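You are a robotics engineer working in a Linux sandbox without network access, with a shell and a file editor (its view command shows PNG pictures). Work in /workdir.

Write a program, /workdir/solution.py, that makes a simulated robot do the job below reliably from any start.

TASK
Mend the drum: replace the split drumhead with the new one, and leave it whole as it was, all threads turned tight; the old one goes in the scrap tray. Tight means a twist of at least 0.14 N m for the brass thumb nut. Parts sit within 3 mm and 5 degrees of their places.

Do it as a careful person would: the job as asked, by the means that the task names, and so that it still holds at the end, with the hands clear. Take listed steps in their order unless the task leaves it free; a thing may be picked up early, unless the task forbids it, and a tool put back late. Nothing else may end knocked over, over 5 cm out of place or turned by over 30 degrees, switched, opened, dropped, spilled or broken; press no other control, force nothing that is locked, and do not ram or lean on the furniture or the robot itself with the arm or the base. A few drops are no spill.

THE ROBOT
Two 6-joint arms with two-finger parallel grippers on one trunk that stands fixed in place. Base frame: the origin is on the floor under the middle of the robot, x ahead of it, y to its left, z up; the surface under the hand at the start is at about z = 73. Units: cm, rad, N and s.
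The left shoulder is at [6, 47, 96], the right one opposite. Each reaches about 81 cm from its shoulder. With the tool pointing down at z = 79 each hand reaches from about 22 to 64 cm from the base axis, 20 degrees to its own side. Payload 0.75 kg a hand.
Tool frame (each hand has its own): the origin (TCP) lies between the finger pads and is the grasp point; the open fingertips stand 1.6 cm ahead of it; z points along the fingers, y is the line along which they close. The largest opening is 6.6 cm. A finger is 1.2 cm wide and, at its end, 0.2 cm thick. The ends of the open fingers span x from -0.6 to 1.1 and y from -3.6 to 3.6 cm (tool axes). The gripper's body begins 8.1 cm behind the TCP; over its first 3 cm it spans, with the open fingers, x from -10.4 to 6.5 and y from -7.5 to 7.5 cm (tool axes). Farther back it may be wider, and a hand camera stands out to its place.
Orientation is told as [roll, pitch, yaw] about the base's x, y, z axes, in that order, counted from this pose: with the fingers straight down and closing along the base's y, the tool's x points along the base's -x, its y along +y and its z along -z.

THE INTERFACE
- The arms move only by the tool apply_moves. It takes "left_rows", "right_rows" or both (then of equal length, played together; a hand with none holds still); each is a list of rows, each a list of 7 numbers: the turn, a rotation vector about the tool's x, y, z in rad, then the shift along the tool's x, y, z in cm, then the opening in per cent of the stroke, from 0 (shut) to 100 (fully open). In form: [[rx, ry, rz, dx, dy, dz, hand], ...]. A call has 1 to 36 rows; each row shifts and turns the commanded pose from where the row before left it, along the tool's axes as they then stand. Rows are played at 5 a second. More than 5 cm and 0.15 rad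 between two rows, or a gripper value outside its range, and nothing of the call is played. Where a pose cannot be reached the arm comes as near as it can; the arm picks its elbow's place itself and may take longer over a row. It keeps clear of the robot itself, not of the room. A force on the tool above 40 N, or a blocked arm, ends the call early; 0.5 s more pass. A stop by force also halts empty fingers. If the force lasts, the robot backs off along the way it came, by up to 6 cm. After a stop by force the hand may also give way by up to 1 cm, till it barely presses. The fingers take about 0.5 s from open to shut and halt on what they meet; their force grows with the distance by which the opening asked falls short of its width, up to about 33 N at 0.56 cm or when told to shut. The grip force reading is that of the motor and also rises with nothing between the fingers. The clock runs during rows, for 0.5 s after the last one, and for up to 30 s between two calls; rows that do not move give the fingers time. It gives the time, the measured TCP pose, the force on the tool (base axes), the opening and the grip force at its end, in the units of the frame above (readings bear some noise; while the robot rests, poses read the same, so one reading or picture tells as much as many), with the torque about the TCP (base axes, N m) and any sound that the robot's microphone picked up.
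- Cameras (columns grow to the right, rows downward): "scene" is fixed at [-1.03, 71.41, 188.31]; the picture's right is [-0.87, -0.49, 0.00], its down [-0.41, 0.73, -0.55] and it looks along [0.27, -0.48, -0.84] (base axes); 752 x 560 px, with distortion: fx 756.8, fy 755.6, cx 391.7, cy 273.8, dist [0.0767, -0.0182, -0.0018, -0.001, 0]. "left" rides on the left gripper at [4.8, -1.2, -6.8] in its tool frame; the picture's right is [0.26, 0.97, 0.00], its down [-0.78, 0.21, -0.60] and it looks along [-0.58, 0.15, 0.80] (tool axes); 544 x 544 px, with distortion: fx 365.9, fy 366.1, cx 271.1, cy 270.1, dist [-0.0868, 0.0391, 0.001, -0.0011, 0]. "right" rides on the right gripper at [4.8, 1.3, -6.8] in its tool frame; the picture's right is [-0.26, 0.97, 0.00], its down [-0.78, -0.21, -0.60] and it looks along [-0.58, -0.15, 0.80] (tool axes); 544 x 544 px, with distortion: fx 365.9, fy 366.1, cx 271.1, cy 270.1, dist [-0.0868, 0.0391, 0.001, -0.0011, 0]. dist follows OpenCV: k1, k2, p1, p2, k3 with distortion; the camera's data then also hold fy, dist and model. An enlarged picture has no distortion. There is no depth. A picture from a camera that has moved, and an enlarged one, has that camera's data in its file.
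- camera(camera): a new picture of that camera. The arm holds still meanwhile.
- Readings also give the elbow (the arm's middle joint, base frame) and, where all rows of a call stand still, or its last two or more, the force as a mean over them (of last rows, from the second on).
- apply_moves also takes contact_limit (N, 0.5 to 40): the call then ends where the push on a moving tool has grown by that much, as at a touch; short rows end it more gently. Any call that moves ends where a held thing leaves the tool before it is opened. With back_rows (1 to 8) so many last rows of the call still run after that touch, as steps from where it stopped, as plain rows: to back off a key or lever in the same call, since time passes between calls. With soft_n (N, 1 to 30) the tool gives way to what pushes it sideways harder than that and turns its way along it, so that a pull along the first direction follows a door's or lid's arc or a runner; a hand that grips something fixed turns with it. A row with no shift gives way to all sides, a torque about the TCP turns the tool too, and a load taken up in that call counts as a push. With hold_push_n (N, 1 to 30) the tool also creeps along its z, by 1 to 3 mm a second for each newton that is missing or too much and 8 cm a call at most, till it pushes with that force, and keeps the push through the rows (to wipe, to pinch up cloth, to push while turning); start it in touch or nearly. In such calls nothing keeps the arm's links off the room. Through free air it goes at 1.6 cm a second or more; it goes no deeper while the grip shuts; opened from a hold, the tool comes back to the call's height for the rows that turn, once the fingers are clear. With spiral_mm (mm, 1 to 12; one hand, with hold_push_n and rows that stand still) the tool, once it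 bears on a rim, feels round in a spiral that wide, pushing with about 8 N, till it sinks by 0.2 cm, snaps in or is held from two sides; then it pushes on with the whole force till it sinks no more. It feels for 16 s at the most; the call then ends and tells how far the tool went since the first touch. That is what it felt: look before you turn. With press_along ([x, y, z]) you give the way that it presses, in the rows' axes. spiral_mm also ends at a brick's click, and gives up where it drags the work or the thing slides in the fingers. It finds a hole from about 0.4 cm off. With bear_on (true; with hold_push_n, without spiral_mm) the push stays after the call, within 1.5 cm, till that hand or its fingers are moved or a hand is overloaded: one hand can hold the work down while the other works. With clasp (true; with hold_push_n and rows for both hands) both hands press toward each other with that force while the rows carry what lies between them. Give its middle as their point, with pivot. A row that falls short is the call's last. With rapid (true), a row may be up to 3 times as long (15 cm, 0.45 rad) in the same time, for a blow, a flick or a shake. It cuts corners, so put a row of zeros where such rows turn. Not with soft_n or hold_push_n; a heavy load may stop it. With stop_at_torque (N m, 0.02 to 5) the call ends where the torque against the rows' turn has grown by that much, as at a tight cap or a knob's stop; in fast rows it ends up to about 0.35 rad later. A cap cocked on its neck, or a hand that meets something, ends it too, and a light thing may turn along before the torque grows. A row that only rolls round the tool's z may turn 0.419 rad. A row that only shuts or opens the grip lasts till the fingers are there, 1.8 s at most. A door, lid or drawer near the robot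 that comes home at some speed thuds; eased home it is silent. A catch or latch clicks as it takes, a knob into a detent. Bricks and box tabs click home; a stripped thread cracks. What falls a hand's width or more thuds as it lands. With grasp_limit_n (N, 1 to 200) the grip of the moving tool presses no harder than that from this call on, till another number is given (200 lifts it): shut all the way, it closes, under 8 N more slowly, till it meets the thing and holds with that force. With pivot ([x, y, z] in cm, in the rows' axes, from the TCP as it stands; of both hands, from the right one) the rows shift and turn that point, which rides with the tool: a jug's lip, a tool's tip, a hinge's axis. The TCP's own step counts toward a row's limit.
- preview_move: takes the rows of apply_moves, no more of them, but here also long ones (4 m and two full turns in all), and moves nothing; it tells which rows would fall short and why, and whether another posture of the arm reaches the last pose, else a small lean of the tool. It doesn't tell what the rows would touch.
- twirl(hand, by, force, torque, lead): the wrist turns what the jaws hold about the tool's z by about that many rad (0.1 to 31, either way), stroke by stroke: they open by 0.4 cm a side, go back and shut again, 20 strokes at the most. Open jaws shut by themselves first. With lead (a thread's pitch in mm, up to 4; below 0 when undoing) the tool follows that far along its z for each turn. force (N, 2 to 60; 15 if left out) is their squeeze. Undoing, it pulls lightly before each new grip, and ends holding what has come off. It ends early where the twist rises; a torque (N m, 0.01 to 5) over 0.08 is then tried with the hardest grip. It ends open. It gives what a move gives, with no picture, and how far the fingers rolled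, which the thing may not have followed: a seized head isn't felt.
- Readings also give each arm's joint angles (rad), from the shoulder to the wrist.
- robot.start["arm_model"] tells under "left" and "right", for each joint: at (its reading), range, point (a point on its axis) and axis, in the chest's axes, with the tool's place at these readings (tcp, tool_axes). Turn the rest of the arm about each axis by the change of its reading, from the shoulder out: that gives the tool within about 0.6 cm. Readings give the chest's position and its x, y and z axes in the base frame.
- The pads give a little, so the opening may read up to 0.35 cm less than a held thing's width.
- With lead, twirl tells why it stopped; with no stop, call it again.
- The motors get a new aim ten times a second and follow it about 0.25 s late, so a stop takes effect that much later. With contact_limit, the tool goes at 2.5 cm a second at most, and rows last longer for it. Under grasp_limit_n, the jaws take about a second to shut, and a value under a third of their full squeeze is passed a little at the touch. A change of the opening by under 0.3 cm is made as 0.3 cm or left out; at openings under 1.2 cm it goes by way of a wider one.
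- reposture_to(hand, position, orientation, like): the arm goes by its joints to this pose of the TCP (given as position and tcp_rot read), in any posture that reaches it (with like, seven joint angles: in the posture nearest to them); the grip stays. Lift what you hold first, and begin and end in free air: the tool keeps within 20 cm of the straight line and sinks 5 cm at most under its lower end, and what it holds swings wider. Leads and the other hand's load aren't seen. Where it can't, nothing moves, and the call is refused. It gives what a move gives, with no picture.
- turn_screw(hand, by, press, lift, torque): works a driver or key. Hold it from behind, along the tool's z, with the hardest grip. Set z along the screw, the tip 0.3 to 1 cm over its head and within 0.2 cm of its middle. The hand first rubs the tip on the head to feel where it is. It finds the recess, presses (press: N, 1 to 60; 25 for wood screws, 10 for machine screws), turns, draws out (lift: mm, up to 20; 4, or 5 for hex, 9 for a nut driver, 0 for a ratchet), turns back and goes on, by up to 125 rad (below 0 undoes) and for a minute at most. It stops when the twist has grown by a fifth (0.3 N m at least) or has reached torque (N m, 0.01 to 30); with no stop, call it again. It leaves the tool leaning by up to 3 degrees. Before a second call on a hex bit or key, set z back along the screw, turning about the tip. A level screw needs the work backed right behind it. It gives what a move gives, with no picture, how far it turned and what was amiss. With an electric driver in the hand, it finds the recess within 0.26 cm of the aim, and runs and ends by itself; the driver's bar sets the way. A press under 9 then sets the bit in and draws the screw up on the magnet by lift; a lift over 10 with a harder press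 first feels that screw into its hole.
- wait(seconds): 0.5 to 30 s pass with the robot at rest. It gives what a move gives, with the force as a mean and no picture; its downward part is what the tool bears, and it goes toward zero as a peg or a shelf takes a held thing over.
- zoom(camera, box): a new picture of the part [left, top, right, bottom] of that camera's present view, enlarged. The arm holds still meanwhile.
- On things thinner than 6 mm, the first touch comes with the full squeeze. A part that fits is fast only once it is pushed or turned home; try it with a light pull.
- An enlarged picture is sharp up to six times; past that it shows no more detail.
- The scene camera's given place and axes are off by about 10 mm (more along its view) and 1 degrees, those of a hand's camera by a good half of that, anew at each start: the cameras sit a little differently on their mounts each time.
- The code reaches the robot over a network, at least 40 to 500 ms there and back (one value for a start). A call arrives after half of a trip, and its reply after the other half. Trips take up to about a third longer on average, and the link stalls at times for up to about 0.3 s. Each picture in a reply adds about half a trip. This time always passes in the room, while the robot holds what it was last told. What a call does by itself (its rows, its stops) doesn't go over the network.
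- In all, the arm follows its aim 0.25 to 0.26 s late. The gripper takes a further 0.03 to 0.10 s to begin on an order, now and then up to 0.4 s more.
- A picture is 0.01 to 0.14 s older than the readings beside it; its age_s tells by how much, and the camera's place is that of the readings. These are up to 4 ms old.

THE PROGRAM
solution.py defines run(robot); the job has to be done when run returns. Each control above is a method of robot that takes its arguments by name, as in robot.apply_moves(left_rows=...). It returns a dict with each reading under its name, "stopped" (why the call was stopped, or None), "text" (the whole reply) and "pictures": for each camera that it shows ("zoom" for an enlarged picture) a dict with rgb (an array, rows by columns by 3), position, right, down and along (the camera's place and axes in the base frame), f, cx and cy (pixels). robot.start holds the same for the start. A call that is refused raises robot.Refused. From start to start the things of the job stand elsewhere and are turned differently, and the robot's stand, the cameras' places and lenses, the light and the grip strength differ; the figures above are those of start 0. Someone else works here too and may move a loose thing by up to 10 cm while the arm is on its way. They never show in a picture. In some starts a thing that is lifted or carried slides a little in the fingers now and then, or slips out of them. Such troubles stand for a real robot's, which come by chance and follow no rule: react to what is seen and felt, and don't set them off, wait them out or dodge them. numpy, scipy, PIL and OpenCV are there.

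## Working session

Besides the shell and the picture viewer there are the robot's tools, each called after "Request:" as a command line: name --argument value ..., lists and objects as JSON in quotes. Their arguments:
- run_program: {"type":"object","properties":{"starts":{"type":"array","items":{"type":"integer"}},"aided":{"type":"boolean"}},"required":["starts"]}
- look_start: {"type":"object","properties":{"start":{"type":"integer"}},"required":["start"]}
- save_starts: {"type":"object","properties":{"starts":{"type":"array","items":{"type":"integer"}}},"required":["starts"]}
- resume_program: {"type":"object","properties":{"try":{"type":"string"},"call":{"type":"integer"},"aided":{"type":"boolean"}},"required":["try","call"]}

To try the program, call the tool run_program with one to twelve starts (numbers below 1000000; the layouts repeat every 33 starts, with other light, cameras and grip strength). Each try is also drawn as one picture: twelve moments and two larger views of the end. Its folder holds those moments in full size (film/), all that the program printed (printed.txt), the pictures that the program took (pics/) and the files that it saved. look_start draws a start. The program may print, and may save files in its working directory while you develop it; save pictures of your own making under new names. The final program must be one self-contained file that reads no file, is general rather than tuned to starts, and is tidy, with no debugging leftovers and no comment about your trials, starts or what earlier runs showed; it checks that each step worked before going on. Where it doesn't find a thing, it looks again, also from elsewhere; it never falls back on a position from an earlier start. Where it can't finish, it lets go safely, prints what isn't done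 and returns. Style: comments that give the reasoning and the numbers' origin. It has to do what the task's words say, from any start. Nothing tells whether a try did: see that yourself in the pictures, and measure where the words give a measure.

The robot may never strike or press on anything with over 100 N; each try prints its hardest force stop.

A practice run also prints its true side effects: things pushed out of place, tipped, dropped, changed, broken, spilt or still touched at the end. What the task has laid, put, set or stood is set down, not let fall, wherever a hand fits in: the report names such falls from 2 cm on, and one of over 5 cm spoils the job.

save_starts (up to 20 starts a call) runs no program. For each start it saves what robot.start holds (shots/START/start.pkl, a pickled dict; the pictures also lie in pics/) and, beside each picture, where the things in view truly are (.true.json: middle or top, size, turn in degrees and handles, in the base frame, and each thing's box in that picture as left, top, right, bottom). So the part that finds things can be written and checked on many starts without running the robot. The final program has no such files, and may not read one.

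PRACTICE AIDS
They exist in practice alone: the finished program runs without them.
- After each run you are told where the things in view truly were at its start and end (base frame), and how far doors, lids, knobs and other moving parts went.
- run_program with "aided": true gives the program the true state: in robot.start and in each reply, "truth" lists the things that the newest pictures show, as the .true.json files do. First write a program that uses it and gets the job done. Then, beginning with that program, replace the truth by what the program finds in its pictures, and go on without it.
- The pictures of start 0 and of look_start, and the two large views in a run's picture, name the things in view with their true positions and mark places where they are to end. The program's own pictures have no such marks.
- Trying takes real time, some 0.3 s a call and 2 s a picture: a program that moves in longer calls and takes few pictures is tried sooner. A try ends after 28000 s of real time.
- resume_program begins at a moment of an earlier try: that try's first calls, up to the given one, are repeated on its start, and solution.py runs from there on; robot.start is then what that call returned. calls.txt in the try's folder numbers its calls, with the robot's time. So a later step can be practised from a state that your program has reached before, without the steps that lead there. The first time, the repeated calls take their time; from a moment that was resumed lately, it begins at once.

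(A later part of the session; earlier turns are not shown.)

```bash
cd /workdir && grep -v "settled\|^cal\|jerk" runs/058_start55/log.txt | grep -B7 -A22 "retrieve 2" | cut -c1-210; grep "^stood" runs/058_start55/log.txt; echo; grep -c "retrieve\|give up" runs/058_start*/log.txt | tr '\n' ' '; grep -h "!! " runs/058_start{47,48,50,51,52,53,54,56}/log.txt
```

```text
shift [ 0.463 -0.247  0.     0.     0.     0.027] rum shell [42.6, -2.0, 76.2] y-41.0 t0
go right [36.804 -7.304 97.171] rise 0 1 2.0
[254] locate drum 0.88 469 [ 0.037 -0.005 -0.014  0.004  0.002 -0.   ]
#### nut on 2 left 2180.6
go right [ 24. -42. 108.] rise 0 1 2.0
go left [38.922 55.032 78.95 ] rise 0 1 1.8
[255] close 0.0 0 [0. 0. 0. 0. 0. 0.]
!! retrieve 2 [38.922 55.032 73.   ]
go left [ 24.  42. 108.] rise 0 1 2.0
go right [36.832 -7.279 97.171] rise 0 1 2.0
[256] locate drum 0.88 470 [-0.008  0.018 -0.032  0.004  0.002  0.001]
go right [ 24. -42. 108.] rise 0 1 2.0
go left [29.337 47.011 97.365] rise 0 1 2.0
[257] spot [38.922 55.032 73.   ] [array([44.855, 61.484, 73.   ])]
go left [45.137 58.882 80.98 ] rise 0 1 2.0
[258] go left [42.651 61.259 80.98 ] rise 0 1 2.0
[259] see nut [array([1.64, 0.  , 0.  ]), array([1.89, 3.14, 0.  ])] [1.89 3.14 0.  ] [45.36 62.02 73.  ] [44.5, 62.5, 74.2] y-23.0 t180
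go left [45.197 61.624 79.58 ] rise 0 1 2.0
   call 1188 apply_moves | stopped in row 1 (left hand): the force on the tool passed its limit at 63 N (the readings are from after the stop); the commanded pose is now the measured one | stopped in row 1 (lef
stray grip left 3.141592653589793 0 4.306139948794495 0.7 3.141592653589793 2.08 [44.2, 62.5, 77.3] y-24.0 t179
go left [42.731 47.67  79.762] rise 3 3 2.0
stray carried 2.08
set down [-0.032  0.009 -0.12 ] [0.3 1.6 5.6]
stray set [42. 47. 73.] 1.741592653589793
go left [ 24.  42. 108.] rise 0 1 2.0
go right [36.815 -7.276 97.171] rise 0 1 2.0
[260] locate drum 0.88 449 [-0.024 -0.022 -0.021  0.003  0.001 -0.001]
go right [ 24. -42. 108.] rise 0 1 2.0
go left [30.788 41.478 97.364] rise 0 1 2.0
[261] spot [42. 47. 73.] [array([41.607, 47.214, 73.   ])]
stood [ 39.034 -56.007  73.   ] [39.9, -55.4, 74.2] y-177.0 t0
stood [ 41.225 -61.122  73.   ] [42.1, -60.5, 74.2] y175.0 t0
stood [38.922 55.032 73.   ] [38.2, 55.5, 74.2] y-58.0 t0
stood [40.825 59.989 73.   ] [40.0, 60.5, 74.2] y-51.0 t0
stood [ 44.02  -54.064  73.   ] [44.8, -53.4, 74.2] y128.0 t0
stood [ 37.013 -51.056  73.   ] [37.8, -50.5, 74.2] y134.0 t0

runs/058_start45/log.txt:1 runs/058_start46/log.txt:0 runs/058_start47/log.txt:0 runs/058_start48/log.txt:0 runs/058_start49/log.txt:0 runs/058_start50/log.txt:1 runs/058_start51/log.txt:1 runs/058_start52/log.txt:1 runs/058_start53/log.txt:0 runs/058_start54/log.txt:2 runs/058_start55/log.txt:3 runs/058_start56/log.txt:3 !! give up 1 3.13
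!! retrieve 0 [ 39.349 -57.203  79.095]
!! retrieve 1 [33.065 51.024 73.   ]
!! give up 0 3.09
!! give up 3 3.13
!! give up 2 3.21
!! retrieve 3 [ 33.92  -61.877  73.   ]
!! give up 1 3.12
```

```bash
cd /workdir && sed -n '1,123p;152,360p' parts/75_heads.py
```

```text
# ---------------------------------------------------------------- the drumheads
# A head is too wide for the jaws, so it is taken from the side, between its ring's foot and its
# skin. Poses here are told in a level frame under the head, with x along the hand's way in.

DIP = 0.61      # the hand's slope on its way in: its rail then clears nuts and tray by a centimetre
ALIGNED = 0.09  # once squeezed, the head turns until the hand slopes this much against it
SAGGED = -0.1   # and this much where its far side hangs free
TILT = 0.21     # a head slopes this much as it leaves the shell or meets it
GAP = (-0.2, -0.1, 0, 0.1, 0.2)  # the fingers pass between two studs at these angles from midway
EDGE_OPEN = 3.9
EDGE_FORCE = 13
OLD_DEPTH, NEW_DEPTH = 0.7, 1.2  # of the lower pad under the ring; 0.7 stops 2 mm short of the shell
DEEP = 1.5      # and that of the second grip on the old head
HEAD_CORNERS = np.array([heading(a) * RING_R + UP * RING_FOOT for a in np.arange(12) * math.pi / 6])


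def sideways(r, z, dip, side, width):
    """The tool pose with the lower fingertip r short of the middle, at height z."""
    along, x = rot([0, dip, 0])[:, 0], np.array([0.0, side, 0.0])
    middle = np.array([-r, 0, z]) + rot([0, dip, 0])[:, 2] * width / 2
    return pose(middle - TIP * along - PAD_MIDDLE * x, np.c_[x, np.cross(along, x), along])


def edge_grip(dip, side, depth):
    """The tool pose with the lower pad under the ring by `depth` and the upper tip on the skin."""
    width = (SKIN - RING_FOOT + depth * math.sin(dip)) / math.cos(dip)
    return sideways(RING_R - depth * math.cos(dip), RING_FOOT - depth * math.sin(dip), dip, side, width)


def tilted(angle, r, z):
    """A head raised at its near side, about a level line r beyond its middle and at height z."""
    return pose([r, 0, z], rot([0, angle, 0])) @ pose([-r, 0, -z])


def holds_head(arm):
    return 0.3 < arm.width < 3.0 and arm.opening == 0


def lifting_way(side, depth, support):
    """Over the start, the start, the grip, then up: the head pivots on its support's far rim
    while the hand levels out, and is pushed on a little so that its far ring does not hook the rim."""
    G = edge_grip(DIP, side, depth)
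    start = shifted(G, [-2.8 - depth, 0, 0])
    rising = [pose([on, 0, 0]) @ tilted(TILT * t, support, SHELL_TOP) @ edge_grip(DIP + t * t * (ALIGNED - DIP), side, depth)
              for t, on in ((0.35, 0.0), (0.7, 0.25), (1.0, 0.7))]
    return [shifted(start, UP * 6), start, G, *rising, shifted(rising[-1], [0.6, 0, 1.5]), shifted(rising[-1], [0.6, 0, 5])]


def old_head_way(side):
    """The shell leaves room for a shallow grip only. So once the old head is tilted, the open hand
    pushes it on against the far studs, 1.4 cm away, and slides deeper under it for a second grip."""
    way = lifting_way(side, OLD_DEPTH, SHELL_R)[:6]
    deep = shifted(way[5], [1.5 + DEEP - OLD_DEPTH, 0, 0.5])
    return way + [deep, shifted(deep, [-0.9, 0, 1.5]), shifted(deep, [-0.9, 0, 5])]


def new_head_way(side):
    return lifting_way(side, NEW_DEPTH, REST_R)


def turning_way(side, by):
    """In to the grip as for lifting, round the drum's axis, and out again."""
    way_in = lifting_way(side, OLD_DEPTH, SHELL_R)[:3]
    return [flat(0, 0, 0, -by / 2) @ T for T in way_in] + [flat(0, 0, 0, by / 2) @ T for T in way_in[::-1]]


def tray_way(side):
    """Over the tray, down till the far edge is on its floor, then the open hand lowers the near
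    edge, steep enough for the tray's rim, and draws out."""
    floor = pose([1.0, 0, TRAY_FLOOR - RING_FOOT])
    G = floor @ tilted(0.45, RING_R, RING_FOOT) @ edge_grip(ALIGNED, side, DEEP)
    low = [sideways(r, z, dip, side, 3.0) for r, z, dip in ((5.9, 4.2, 0.7), (6.6, 1.9, 0.82), (8.2, 3.0, 0.82))]
    return [shifted(G, UP * 6), shifted(G, UP * 0.8), G, *low, shifted(low[-1], UP * 7)]


def seating_way(side):
    """Over the shell, the far ring down beyond its rim and drawn back against it; then the open
    hand draws its lower fingertip out over the near rim, and the ring slides down off it."""
    G = tilted(TILT, SHELL_R, SHELL_TOP) @ edge_grip(ALIGNED, side, NEW_DEPTH)
    low = [sideways(r, z, dip, side, 4.6) for r, z, dip in ((7.4, 6.15, 0.36), (8.6, 6.0, 0.5), (11.5, 6.0, 0.55))]
    return [shifted(G, [1.3, 0, 6.5]), shifted(G, [1.3, 0, 4.0]), shifted(G, [1.1, 0, 0]),
            shifted(G, [-0.1, 0, 0]), *low, shifted(low[-1], UP * 7)]


class Heads(Hoops):

    def way_in(self, arm, base, way, between_studs, least=0.3, watched=False):
        """The frame, turned about `base`, in which this arm can go the way with the most room, if need
        be in the other's view; returns that room (less a cost for awkward postures) and the frame."""
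        if between_studs:
            yaws = np.add.outer((np.arange(6) + 0.5) * math.pi / 3, between_studs).ravel()
        else:
            yaws = np.arange(0, 2 * math.pi, 0.13)
        options = []
        for yaw in yaws:
            frame = base @ flat(0, 0, 0, yaw)
            across = abs(wrap(bearing(frame[:3, 0]) - arm.toward(base[:3, 3])))
            poses = [frame @ T for T in way]
            room = min(2.5, *(self.bench.clearance(apply(T, GRIPPER)) for T in poses))
            wrist = arm.distance(apply(poses[2], -UP * 20))
            if room > least and wrist < REACH + 3:
                options.append((room - 0.8 * abs(across - 0.9) - 0.02 * wrist, yaw, frame, poses))
        for score, _, frame, poses in sorted(options, reverse=True):
            if arm.through(poses) is not None and (not watched or self.lookout(arm, poses) is not None):
                return score, frame
        return -np.inf, None

    def plan_carry(self, source, least=0.3):
        """How to carry the old head from the drum to the tray, or the new one from its rest to the
        drum: the arm, the side its camera is on, and the frames at both ends; or None."""
        old = source is self.drum
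        goal, lifting, laying = (self.tray, old_head_way, tray_way) if old else (self.drum, new_head_way, seating_way)
        options = [(-np.inf, 0, None)]
        for arm in self.arms:
            for side in (1, -1):
                a, A = self.way_in(arm, source.T, lifting(side), GAP if old else (), least)
                if A is not None:
                    b, B = self.way_in(arm, goal.T, laying(side), () if old else GAP, least, watched=not old)
                    options.append((a + b, -len(options), (arm, side, A, B)))
        return max(options)[2]

    def grip_edge(self, arm, thing, shape, frame, way, force):
        """Close on a head's edge. Returns the frame as seen from close by, or None where the head
        was not there."""
        yaw = bearing(frame[:3, 0])
        self.go(arm, arm.through([frame @ T for T in way]), EDGE_OPEN)
        arm.move(frame @ way[1], step=1.5)
        T = self.close_look(arm.look(), thing, shape, step=0.15, tilt=0.015, rise=0.5)
        if T is None:
            arm.move(frame @ way[0])
            return None
        # Tilt errors of this view grow with distance, so go by where it shows the near edge.
        edge = apply(T, (rot(-UP * bearing(T[:3, 0])) @ heading(yaw)) * -RING_R + UP * RING_FOOT)
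        frame = flat(*(edge + heading(yaw) * RING_R - UP * RING_FOOT), yaw)
        arm.settle(frame @ way[1], (0.5, 0.25, 0.5), tries=2)
        arm.move(frame @ way[2], step=0.6)
        arm.settle(frame @ way[2], (0.3, 0.2, 0.12), point=UP * TIP)
        arm.hand(0, force)
        LOG('edge', arm.width, untwist(inv(frame @ way[2]) @ arm.T), brief(arm.robot, 'head', 'shell'))  #dbg
        return frame

    def lift_head(self, arm, thing, shape, frame, way):
        """Take a head by its edge and lift it; False where it was not there or is not held."""
        frame = self.grip_edge(arm, thing, shape, frame, way, EDGE_FORCE)
        if frame is None:
            return False
        way = [frame @ T for T in way]
        if holds_head(arm):
            stopped = arm.move(*way[3:6], step=0.5, turn=0.05)
            arm.picture(); LOG('raised', arm.width, untwist(inv(way[5]) @ arm.T), brief(arm.robot, 'head', 'shell'))  #dbg
            if thing is self.drum and holds_head(arm) and not stopped:
                arm.hand(2.6)
                arm.move(way[6], step=0.4)
                keep(arm.picture(), 'deep'); LOG('pushed', arm.width, untwist(inv(way[6]) @ arm.T), brief(arm.robot, 'head', 'shell'))  #dbg
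                arm.hand(0, EDGE_FORCE)
            stopped = stopped or arm.move(way[-2], step=0.5) or arm.move(way[-1], step=0.8)
            keep(arm.picture(), 'lifted'); LOG('lifted', arm.width, brief(arm.robot, 'head', 'shell', 'rest'))  #dbg
            if holds_head(arm) and not stopped:
                return True
        if holds_head(arm):
            arm.move(*way[5:1:-1], step=0.5, turn=0.05)
        if arm.width > 0.3:
            arm.hand(EDGE_OPEN)
        arm.move(shifted(arm.T, -3.5 * frame[:3, 0]), step=0.6)
        arm.rise(5)
        return False

    def take_old_head(self):
        """Returns the arm that holds it and its way into the tray."""
        for _ in range(4):
            self.locate(self.tray, TRAY, "tray")
            self.locate(self.drum, self.drum_shape, "drum")
            arm, side, A, B = self.plan_carry(self.drum) or [None] * 4
            if arm is None:
                raise Trouble("there is no room for a hand to take the old head to the tray")
            LOG('old head', arm.side, side, bearing(A[:3, 0]), bearing(B[:3, 0]))  #dbg
            if self.lift_head(arm, self.drum, self.drum_shape, A, old_head_way(side)):
                self.head_on, arm.load = False, apply(inv(edge_grip(SAGGED, side, DEEP)), HEAD_CORNERS)
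                return arm, side, B
            self.centre_head()
        raise Trouble("the old head could not be lifted")

    def scrap_old_head(self):
        arm, side, frame = self.take_old_head()
        way = [frame @ T for T in tray_way(side)]
        self.go(arm, arm.through(way), pace=0.6)
        if holds_head(arm):
            arm.move(way[1], step=1.0)
            arm.move(way[2], step=0.3)
            LOG('in tray', arm.width, brief(arm.robot, 'split'))  #dbg
            arm.hand(3.0)
            for T in way[3:6]:
                arm.move(T, step=0.5, turn=0.05)
            arm.move(way[6], step=1.5)
        arm.load = NOTHING
        head = Thing(levelled(self.tray.T, TABLE + TRAY_FLOOR - RING_FOOT), RING_R, 0.0)
        T = self.locate(head, HEAD, "old head", step=0.3, tilt=0.1, rise=0.5)[0]
        LOG('old head lies', lean_of(T), self.tray.gap(apply(T, UP * SKIN)), brief(arm.robot, 'split', 'tray'))  #dbg
        if lean_of(T) > 0.1 or self.tray.gap(apply(T, UP * SKIN)) > -RING_R + 1:
            self.amiss.append("the old head does not lie flat in the tray")

    def take_new_head(self):
        """Returns the arm that holds it, the side its camera is on, and its frame at the drum."""
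        for _ in range(4):
            self.locate(self.new_head, HEAD, "new head")
            self.locate(self.drum, self.drum_shape, "drum")
            arm, side, A, B = self.plan_carry(self.new_head) or [None] * 4
            if arm is None:
                raise Trouble("there is no room for a hand to take the new head to the drum")
            LOG('new head', arm.side, side, bearing(A[:3, 0]), bearing(B[:3, 0]))  #dbg
            if self.lift_head(arm, self.new_head, HEAD, A, new_head_way(side)):
                self.new_head.half = REST_R  # what stays behind
                arm.load = apply(inv(edge_grip(SAGGED, side, NEW_DEPTH)), HEAD_CORNERS)
                return arm, side, B
        raise Trouble("the new head could not be lifted")

    def seat_new_head(self):
        arm, side, frame = self.take_new_head()
        grip, way = edge_grip(ALIGNED, side, NEW_DEPTH), seating_way(side)
        for _ in range(3):
            self.watch(arm, [frame @ T for T in way])
            drum = self.drum_in(self.other(arm).look())
            if drum is not None:
                break
            self.locate(self.drum, self.drum_shape, "drum", self.other(arm))
            frame = self.way_in(arm, self.drum.T, way, GAP, watched=True)[1]
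            if frame is None:
                raise Trouble("there is no room for the hand beside the drum")
        else:
            raise Trouble("the drum is not to be seen")
        frame = flat(*drum[:3, 3], bearing(frame[:3, 0]))
        self.go(arm, arm.through([frame @ T for T in way]), pace=0.6, company=True)
        if holds_head(arm):
            arm.move(frame @ way[1], step=0.8)
            off = self.head_offset(arm, grip, frame)
            way = [frame @ shifted(T, -off if i < 4 else off * [0, -1, 0]) for i, T in enumerate(way)]
            arm.settle(way[1], (0.2, 0.3, 0.3), 0.01, tries=3, point=apply(inv(grip), UP * SKIN))
            arm.move(way[2], step=0.3)
            arm.move(way[3], step=0.3)
            arm.hand(3.0)
            for T in way[4:7]:
                arm.move(T, step=0.3, turn=0.04, width=4.6)
            arm.move(way[7], step=1.5)
        arm.load = NOTHING
        checkpoint(self, 'head laid')  #dbg
        self.centre_head()

    def head_offset(self, arm, grip, frame):
        """How far the free hand sees the held head from where it should be, in the frame's axes. The
        far side sags until the shell bears it, so this goes by the near edge, and sideways by the middle."""
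        shot = self.watched(arm)
        fit = match([shot], HEAD, arm.T @ inv(grip), step=0.25, tilt=0.1, rise=1.0)
        keep(shot, 'whead', (HEAD, fit.T)); LOG('head seen', fit.share, fit.count, untwist(grip @ inv(arm.T) @ fit.T), brief(arm.robot, 'new', 'shell'))  #dbg
        points = [[-RING_R, 0, RING_FOOT], UP * SKIN]
        near, middle = apply(inv(frame) @ fit.T, points) - apply(inv(frame) @ arm.T @ inv(grip), points)
        return np.array([near[0], middle[1], near[2]]) * (fit.share > 0.6)

    def centre_head(self):
        """A head that lies off the middle rides on the shell's rim and hangs low on the side where
        it juts out. Pushed in from there, it drops over the rim."""
        for _ in range(6):
            head = Thing(self.drum.T, RING_R, SKIN)
            T, shot = self.locate(head, HEAD, "drumhead", step=0.25, tilt=0.15, rise=1.0)
            middle = apply(T, UP * SKIN)
            LOG('centre', lean_of(T), middle, brief(self.arms[0].robot, 'new', 'shell'))  #dbg
            if lean_of(T) < 0.035 and middle[2] < TABLE + SKIN + 0.35:
                self.head_on = True
                return
            low = unit(T[:3, 2] * [1, 1, 0])
            guess = flat(*(middle - 0.7 * low)[:2], TABLE, bearing(self.drum.T[:3, 0]))
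            shell = match_turned(shot, SHELL, guess, ORIGIN, 0.17, cover=(HEAD, T))
            keep(shot, 'shell', (SHELL, shell.T)); LOG('shell', shell.share, shell.count, shell.T[:3, 3], low)  #dbg
            self.drum.T = levelled(shell.T, TABLE) if shell.share > 0.6 else guess
            self.push_head(T, low, np.clip((middle - self.drum.at) @ low, 0.3, 3.0) + 0.4)
        raise Trouble("a drumhead does not sit on the shell")

    def turn_head(self, by):
        """Turn the seated head a little on the shell."""
        self.locate(self.drum, self.drum_shape, "drum")
        options = [(*self.way_in(arm, self.drum.T, turning_way(side, by), (-0.1, 0, 0.1)), arm, side)
                   for arm in self.arms for side in (1, -1)]
        _, frame, arm, side = max(options, key=lambda option: option[0])
        way = turning_way(side, by)
        if frame is not None:
            frame = self.grip_edge(arm, self.drum, self.drum_shape, frame, way, 5)
        if frame is not None:
            arm.move(frame @ way[3], step=0.3)
            LOG('turned', arm.width, brief(arm.robot, 'new', 'shell'))  #dbg
            arm.hand(EDGE_OPEN)
            arm.move(frame @ way[4], step=0.6)
            arm.move(frame @ way[5], step=1.5)

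    def fit_hoop(self):
        """The hoop is a close fit on the head and may catch on its edge. A push toward the high
        side frees it. Where it doesn't, the two are out of round against each other, which a
        small turn of the head puts right."""
        for _ in range(6):
            self.put_hoop_on()
            for pushes_left in (2, 1, 0):
                height, way = self.hoop_seat()
                if height < 0.15:
                    return
                if pushes_left:
                    self.nudge_hoop(way)
            checkpoint(self, 'hoop caught')  #dbg
            self.park_hoop()
            self.turn_head(0.19)
        raise Trouble("the hoop does not go down on the head")

    def push_head(self, T, low, by):
        """Push the head at T in from the side `low` with the shut fingers, clear of the studs."""
        from_stud = wrap(bearing(low) - bearing(self.drum.T[:3, 0]), math.pi / 3)
        out = heading(bearing(low) - from_stud + math.copysign(max(abs(from_stud), 0.26), from_stud))
        tip = apply(T, UP * RING_FOOT + RING_R * unit(out @ T[:3, :3] * [1, 1, 0])) + 0.4 * out - 0.1 * UP
        for lean in (0.0, 0.15, 0.3, 0.45, 0.6):
            for arm in sorted(self.arms, key=lambda a: a.distance(tip)):
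                R = rot(np.cross(heading(arm.toward(tip)), UP) * lean) @ downward(tip, bearing(-out))[:3, :3]
                G = pose(tip - R[:, 2] * TIP, R)
                way = [shifted(G, d) for d in (low * 0.9 + UP * 5, low * 0.9, -low * by, low * 0.9 + UP * 5)]
                q = arm.through(way)
                if q is not None:
                    self.go(arm, q, 0.0)
                    arm.move(way[1], step=1.0)
                    arm.settle(way[1], (0.3, 0.3, 0.2), tries=2)
                    arm.move(way[2], step=0.25, touching=True)
                    LOG('push', arm.side, lean, by, untwist(inv(way[2]) @ arm.T), brief(arm.robot, 'new', 'shell'))  #dbg
                    arm.move(shifted(arm.T, low + 2 * UP), step=0.5)
                    arm.move(way[3], step=1.5)
                    return
        raise Trouble("a drumhead lies askew, out of reach")
```

```bash
cd /workdir && for s in 52 55 56; do echo --- $s; grep "^stood\|#### nut on\|^fetched\|retrieve\|see nut\|^laid\|^go .* 7[0-9]\.[0-9]* *\]" runs/058_start$s/log.txt | grep -v "78.45" | sed 's/^\[[0-9]*\] //' | cut -c1-150 | head -28; done
```

```text
--- 52
stood [ 34.822 -56.139  73.   ] [34.9, -55.9, 74.2] y154.0 t0
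stood [34.897 56.025 73.   ] [33.6, 56.2, 74.2] y-82.0 t0
stood [ 40.181 -55.159  73.   ] [40.2, -54.8, 74.2] y158.0 t0
stood [ 36.791 -61.048  73.   ] [36.9, -60.7, 74.2] y146.0 t0
stood [33.065 51.024 73.   ] [31.8, 51.2, 74.2] y26.0 t0
stood [33.074 61.069 73.   ] [31.7, 61.2, 74.2] y18.0 t0
laid 0.17 [ 55.322 -58.035  68.111] drum hoop [55.1, -57.8, 73.9] y-69.0 t0 ; rum shell [43.2, -1.9, 76.2] y-7.0 t0
go right [ 46.899 -58.317  79.508] rise 0 1 2.0
#### nut on 0 left 1059.6
go left [33.074 61.069 78.95 ] rise 0 1 1.8
fetched 2.04 [31.8, 61.2, 77.3] y18.0 t0
#### nut on 1 left 1197.2
go left [33.065 51.024 78.95 ] rise 0 1 1.8
!! retrieve 1 [33.065 51.024 73.   ]
see nut [array([1.43, 0.  , 0.  ]), array([1.45, 3.14, 0.  ])] [1.86 1.57 5.24] [28.79 54.28 73.  ] [27.1, 54.9, 74.1] y33.0 t90
go left [29.288 53.424 79.693] rise 0 1 2.0
see nut [array([1.85, 0.  , 0.  ]), array([1.65, 3.14, 0.  ])] [1.85 0.   0.  ] [44.89 51.25 73.  ] [43.6, 51.6, 74.2] y22.0 t0
#### nut on 1 left 1269.6
go left [44.891 51.248 78.95 ] rise 0 1 2.0
fetched 2.04 [43.7, 51.7, 77.2] y22.0 t0
#### nut on 3 right 1409.6
go right [ 40.181 -55.159  78.95 ] rise 0 1 2.0
fetched 2.04 [40.3, -55.0, 77.2] y158.0 t0
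#### nut on 5 right 1544.8
go right [ 36.791 -61.048  78.95 ] rise 0 1 2.0
fetched 2.04 [36.9, -60.8, 77.1] y146.0 t0
#### nut on 2 left 1680.5
go left [34.897 56.025 78.95 ] rise 0 1 1.8
--- 55
stood [ 39.034 -56.007  73.   ] [39.9, -55.4, 74.2] y-177.0 t0
stood [ 41.225 -61.122  73.   ] [42.1, -60.5, 74.2] y175.0 t0
stood [38.922 55.032 73.   ] [38.2, 55.5, 74.2] y-58.0 t0
stood [40.825 59.989 73.   ] [40.0, 60.5, 74.2] y-51.0 t0
stood [ 44.02  -54.064  73.   ] [44.8, -53.4, 74.2] y128.0 t0
go right [ 37.    -51.     78.449] rise 3 3 0.8
stood [ 37.013 -51.056  73.   ] [37.8, -50.5, 74.2] y134.0 t0
laid 0.18 [ 58.323 -58.976  68.031] drum hoop [59.0, -58.0, 74.0] y147.0 t0 ; rum shell [41.7, -4.4, 76.2] y-150.0 t0
go right [ 50.547 -61.946  79.481] rise 0 1 2.0
laid 0.18 [ 58.009 -58.996  67.936] drum hoop [58.6, -57.9, 74.0] y151.0 t0 ; rum shell [42.4, -5.2, 76.2] y-148.0 t0
go right [ 50.414 -62.3    79.498] rise 0 1 2.0
#### nut on 0 right 1303.2
go right [ 37.012 -51.056  78.949] rise 0 1 1.7
fetched 2.05 [38.0, -50.5, 77.2] y133.0 t0
#### nut on 4 right 1448.3
go right [ 39.034 -56.007  78.95 ] rise 0 1 2.0
fetched 2.04 [39.9, -55.7, 77.3] y-177.0 t0
#### nut on 5 right 1597.1
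go right [ 44.02  -54.064  78.95 ] rise 0 1 2.0
fetched 2.04 [45.0, -53.4, 77.3] y128.0 t0
#### nut on 3 right 1681.2
go right [ 41.225 -61.122  78.95 ] rise 0 1 2.0
fetched 2.03 [42.3, -60.7, 77.2] y175.0 t0
#### nut on 5 right 1842.0
#### nut on 1 left 1960.8
go left [40.825 59.989 78.95 ] rise 0 1 2.0
fetched 2.04 [40.2, 60.7, 77.1] y-52.0 t0
#### nut on 1 left 2052.9
--- 56
go right [ 34.    -62.     78.449] rise 3 3 0.2
stood [ 33.92  -61.877  73.   ] [33.8, -61.4, 74.2] y106.0 t0
go right [ 36.    -57.     78.449] rise 0 1 0.1
stood [ 35.685 -57.035  73.   ] [35.5, -56.6, 74.2] y117.0 t0
stood [33.933 49.937 73.   ] [33.4, 50.1, 74.2] y-93.0 t0
stood [31.948 55.125 73.   ] [31.4, 55.2, 74.2] y-84.0 t0
stood [ 38.861 -63.757  73.   ] [38.8, -63.3, 74.2] y48.0 t0
stood [ 41.332 -58.018  73.   ] [41.2, -57.5, 74.2] y58.0 t0
laid 0.17 [ 56.325 -59.048  68.268] drum hoop [56.1, -58.7, 73.9] y113.0 t0 ; rum shell [37.5, -4.4, 76.2] y179.0 t0
go right [ 48.117 -59.785  79.231] rise 0 1 2.0
#### nut on 0 right 1017.8
go right [ 41.332 -58.018  78.95 ] rise 0 1 1.8
fetched 2.04 [41.4, -57.5, 77.1] y58.0 t0
#### nut on 4 right 1231.8
go right [ 35.685 -57.035  78.949] rise 0 1 1.7
fetched 2.04 [35.6, -56.5, 77.3] y116.0 t0
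#### nut on 2 left 1356.3
go left [33.933 49.937 78.95 ] rise 0 1 1.8
fetched 2.05 [33.7, 50.1, 77.2] y-94.0 t0
#### nut on 3 right 1425.0
go right [ 33.92  -61.877  78.949] rise 0 1 2.0
!! retrieve 3 [ 33.92  -61.877  73.   ]
see nut [array([1.39, 0.  , 0.  ]), array([1.49, 3.14, 0.  ])] [1.82 1.57 1.05] [ 31.07 -67.25  73.  ] [30.7, -67.4, 74.1] y148.0 t90
go right [ 31.563 -66.386  79.693] rise 0 1 2.0
see nut [array([1.8, 0. , 0. ]), array([1.67, 3.14, 0.  ])] [1.8 0.  0. ] [ 41.86 -47.03  73.  ] [41.7, -46.6, 74.2] y135.0 t0
#### nut on 3 right 1485.3
go right [ 41.862 -47.034  78.95 ] rise 0 1 2.0
fetched 2.04 [41.8, -46.6, 77.3] y135.0 t0
```

```bash
cd /workdir && sed -n '1183,1192p' runs/058_start55/calls.txt | cut -c1-260; grep -n -B4 -A4 "call 1188" runs/058_start55/log.txt | cut -c1-420; for s in 50 54 56; do echo --- $s; grep -v "settled\|^cal\|^go \|jerk" runs/058_start$s/log.txt | grep -B5 "give up" | sed 's/in tool \[[^]]*\]//' | cut -c1-170; done; echo; grep -B6 -A3 "retrieve 0" runs/058_start51/log.txt | cut -c1-170
```

```text
1183 2219.3 s apply_moves
1184 2220.3 s apply_moves
1185 2221.3 s apply_moves
1186 2222.3 s apply_moves
1187 2223.3 s apply_moves
1188 2224.4 s apply_moves
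1189 2226.0 s apply_moves
1190 2231.1 s apply_moves
1191 2232.9 s apply_moves
1192 2234.5 s apply_moves
773-[258] go left [42.651 61.259 80.98 ] rise 0 1 2.0
774-[259] see nut [array([1.64, 0.  , 0.  ]), array([1.89, 3.14, 0.  ])] [1.89 3.14 0.  ] [45.36 62.02 73.  ] [44.5, 62.5, 74.2] y-23.0 t180
775-go left [45.197 61.624 79.58 ] rise 0 1 2.0
776-   settled 6 [ 1.069  1.056  1.09  -0.511  0.241 -0.231]
777:   call 1188 apply_moves | stopped in row 1 (left hand): the force on the tool passed its limit at 63 N (the readings are from after the stop); the commanded pose is now the measured one | stopped in row 1 (left hand): the force on the tool passed its limit at 63 N (the readings are from after the stop); the commanded pose is now the measured one
778-stray grip left 3.141592653589793 0 4.306139948794495 0.7 3.141592653589793 2.08 [44.2, 62.5, 77.3] y-24.0 t179
779-go left [42.731 47.67  79.762] rise 3 3 2.0
780-stray carried 2.08
781-set down [-0.032  0.009 -0.12 ] [0.3 1.6 5.6]
--- 50
[260] close 0.84 61 [ 0.489 -0.288 -0.026 -0.     0.     0.06 ]
on? [0.063 0.01  0.486] [43.6, 5.9, 80.1] y-6.0 t0  [42.5, -4.4, 76.2] y-66.0 t0
[261] close 0.84 61 [-0.093  0.136 -0.031 -0.     0.     0.   ]
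on? [ 0.14  -0.088  0.392] [43.8, 5.8, 80.0] y97.0 t0  [42.6, -4.6, 76.2] y-67.0 t0
[262] close 0.34 329 [ 2.226 -1.406  0.058 -0.002 -0.002  0.255]
!! give up 1 3.13
--- 54
on? [-0.113  0.028  0.357] [41.8, 6.4, 80.0] y133.0 t0  [37.8, -3.2, 76.2] y-22.0 t0
[146] close 0.66 309 [ 0.021  0.243  0.043 -0.004 -0.     0.045]
   nut 0 0.86 85 lift 0.568  [41.3, 6.7, 80.0] y139.0 t0  [37.7, -3.0, 76.2] y-20.0 t0
[147] close 0.67 138 [-0.287  0.49  -0.007 -0.001  0.001  0.036]
   nut 0 0.99 84 lift 0.568  [40.4, 6.6, 80.0] y-129.0 t0  [50.1, 2.9, 76.2] y69.0 t0
!! give up 0 3.09
--
[215] close 0.93 58 [ 0.082  0.382 -0.061 -0.    -0.001  0.029]
on? [-0.031 -0.107  0.465] [30.8, -6.3, 80.1] y56.0 t0  [39.6, -0.7, 76.2] y-57.0 t0
[216] close 0.82 276 [-0.41  -0.039  0.103  0.    -0.003  0.033]
   nut 3 0.9 92 lift 0.584  [30.7, -6.7, 80.1] y94.0 t0  [39.3, -0.9, 76.2] y-56.0 t0
[217] close 0.3 161 [ 0.27   0.252  0.013 -0.     0.     0.014]
!! give up 3 3.13
--- 56
on? [0.016 0.008 0.589] [42.3, 6.2, 80.1] y-60.0 t0  [39.9, -3.9, 76.2] y167.0 t0
[183] close 0.76 76 [ 0.028 -0.005 -0.023  0.005 -0.001 -0.011]
on? [-0.109  0.065  0.403] [42.3, 6.1, 80.1] y45.0 t0  [39.8, -4.0, 76.2] y166.0 t0
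[184] close 0.63 418 [ 0.912  0.562 -0.07  -0.     0.006  0.21 ]
   nut 2 0.54 71 lift 0.937  [40.9, 6.5, 80.1] y117.0 t0  [40.6, -3.9, 76.2] y178.0 t0
!! give up 2 3.21
--
[258] close 0.93 69 [ 0.675 -0.429 -0.082 -0.001  0.     0.079]
on? [0.034 0.053 0.656] [42.1, 8.1, 80.1] y-59.0 t0  [40.9, -2.2, 76.2] y-127.0 t0
[259] close 0.76 70 [-0.085 -0.084 -0.015  0.003 -0.005 -0.006]
on? [0.001 0.146 0.383] [42.1, 8.0, 80.1] y44.0 t0  [40.8, -2.3, 76.2] y-127.0 t0
[260] close 0.41 345 [ 0.559  0.391 -0.1    0.004  0.002  0.044]
!! give up 1 3.12

go right [ 30.012 -18.985  95.745] rise 0 1 1.7
[173] locate drum 0.85 175 [-0.197 -0.733 -0.043 -0.001 -0.006  0.264]
go right [ 39.   -57.    78.45] rise 0 1 2.0
[174] held [0.5, 0.51] 109 [0.324 0.036 2.173] -> [0.302 0.057 2.124]
set down [ 0.124 -0.122  0.109] [-4.9  1.1  8.2]
[175] close 0.33 109 [ 0.617 -0.416 -0.036  0.    -0.     0.   ]
!! retrieve 0 [ 39.349 -57.203  79.095]
go right [ 29.9   -19.667  95.745] rise 0 1 2.0
[176] locate drum 0.82 239 [-0.058 -0.005 -0.014  0.002 -0.001 -2.098]
go right [ 29.189 -50.478  96.694] rise 0 1 2.0
```

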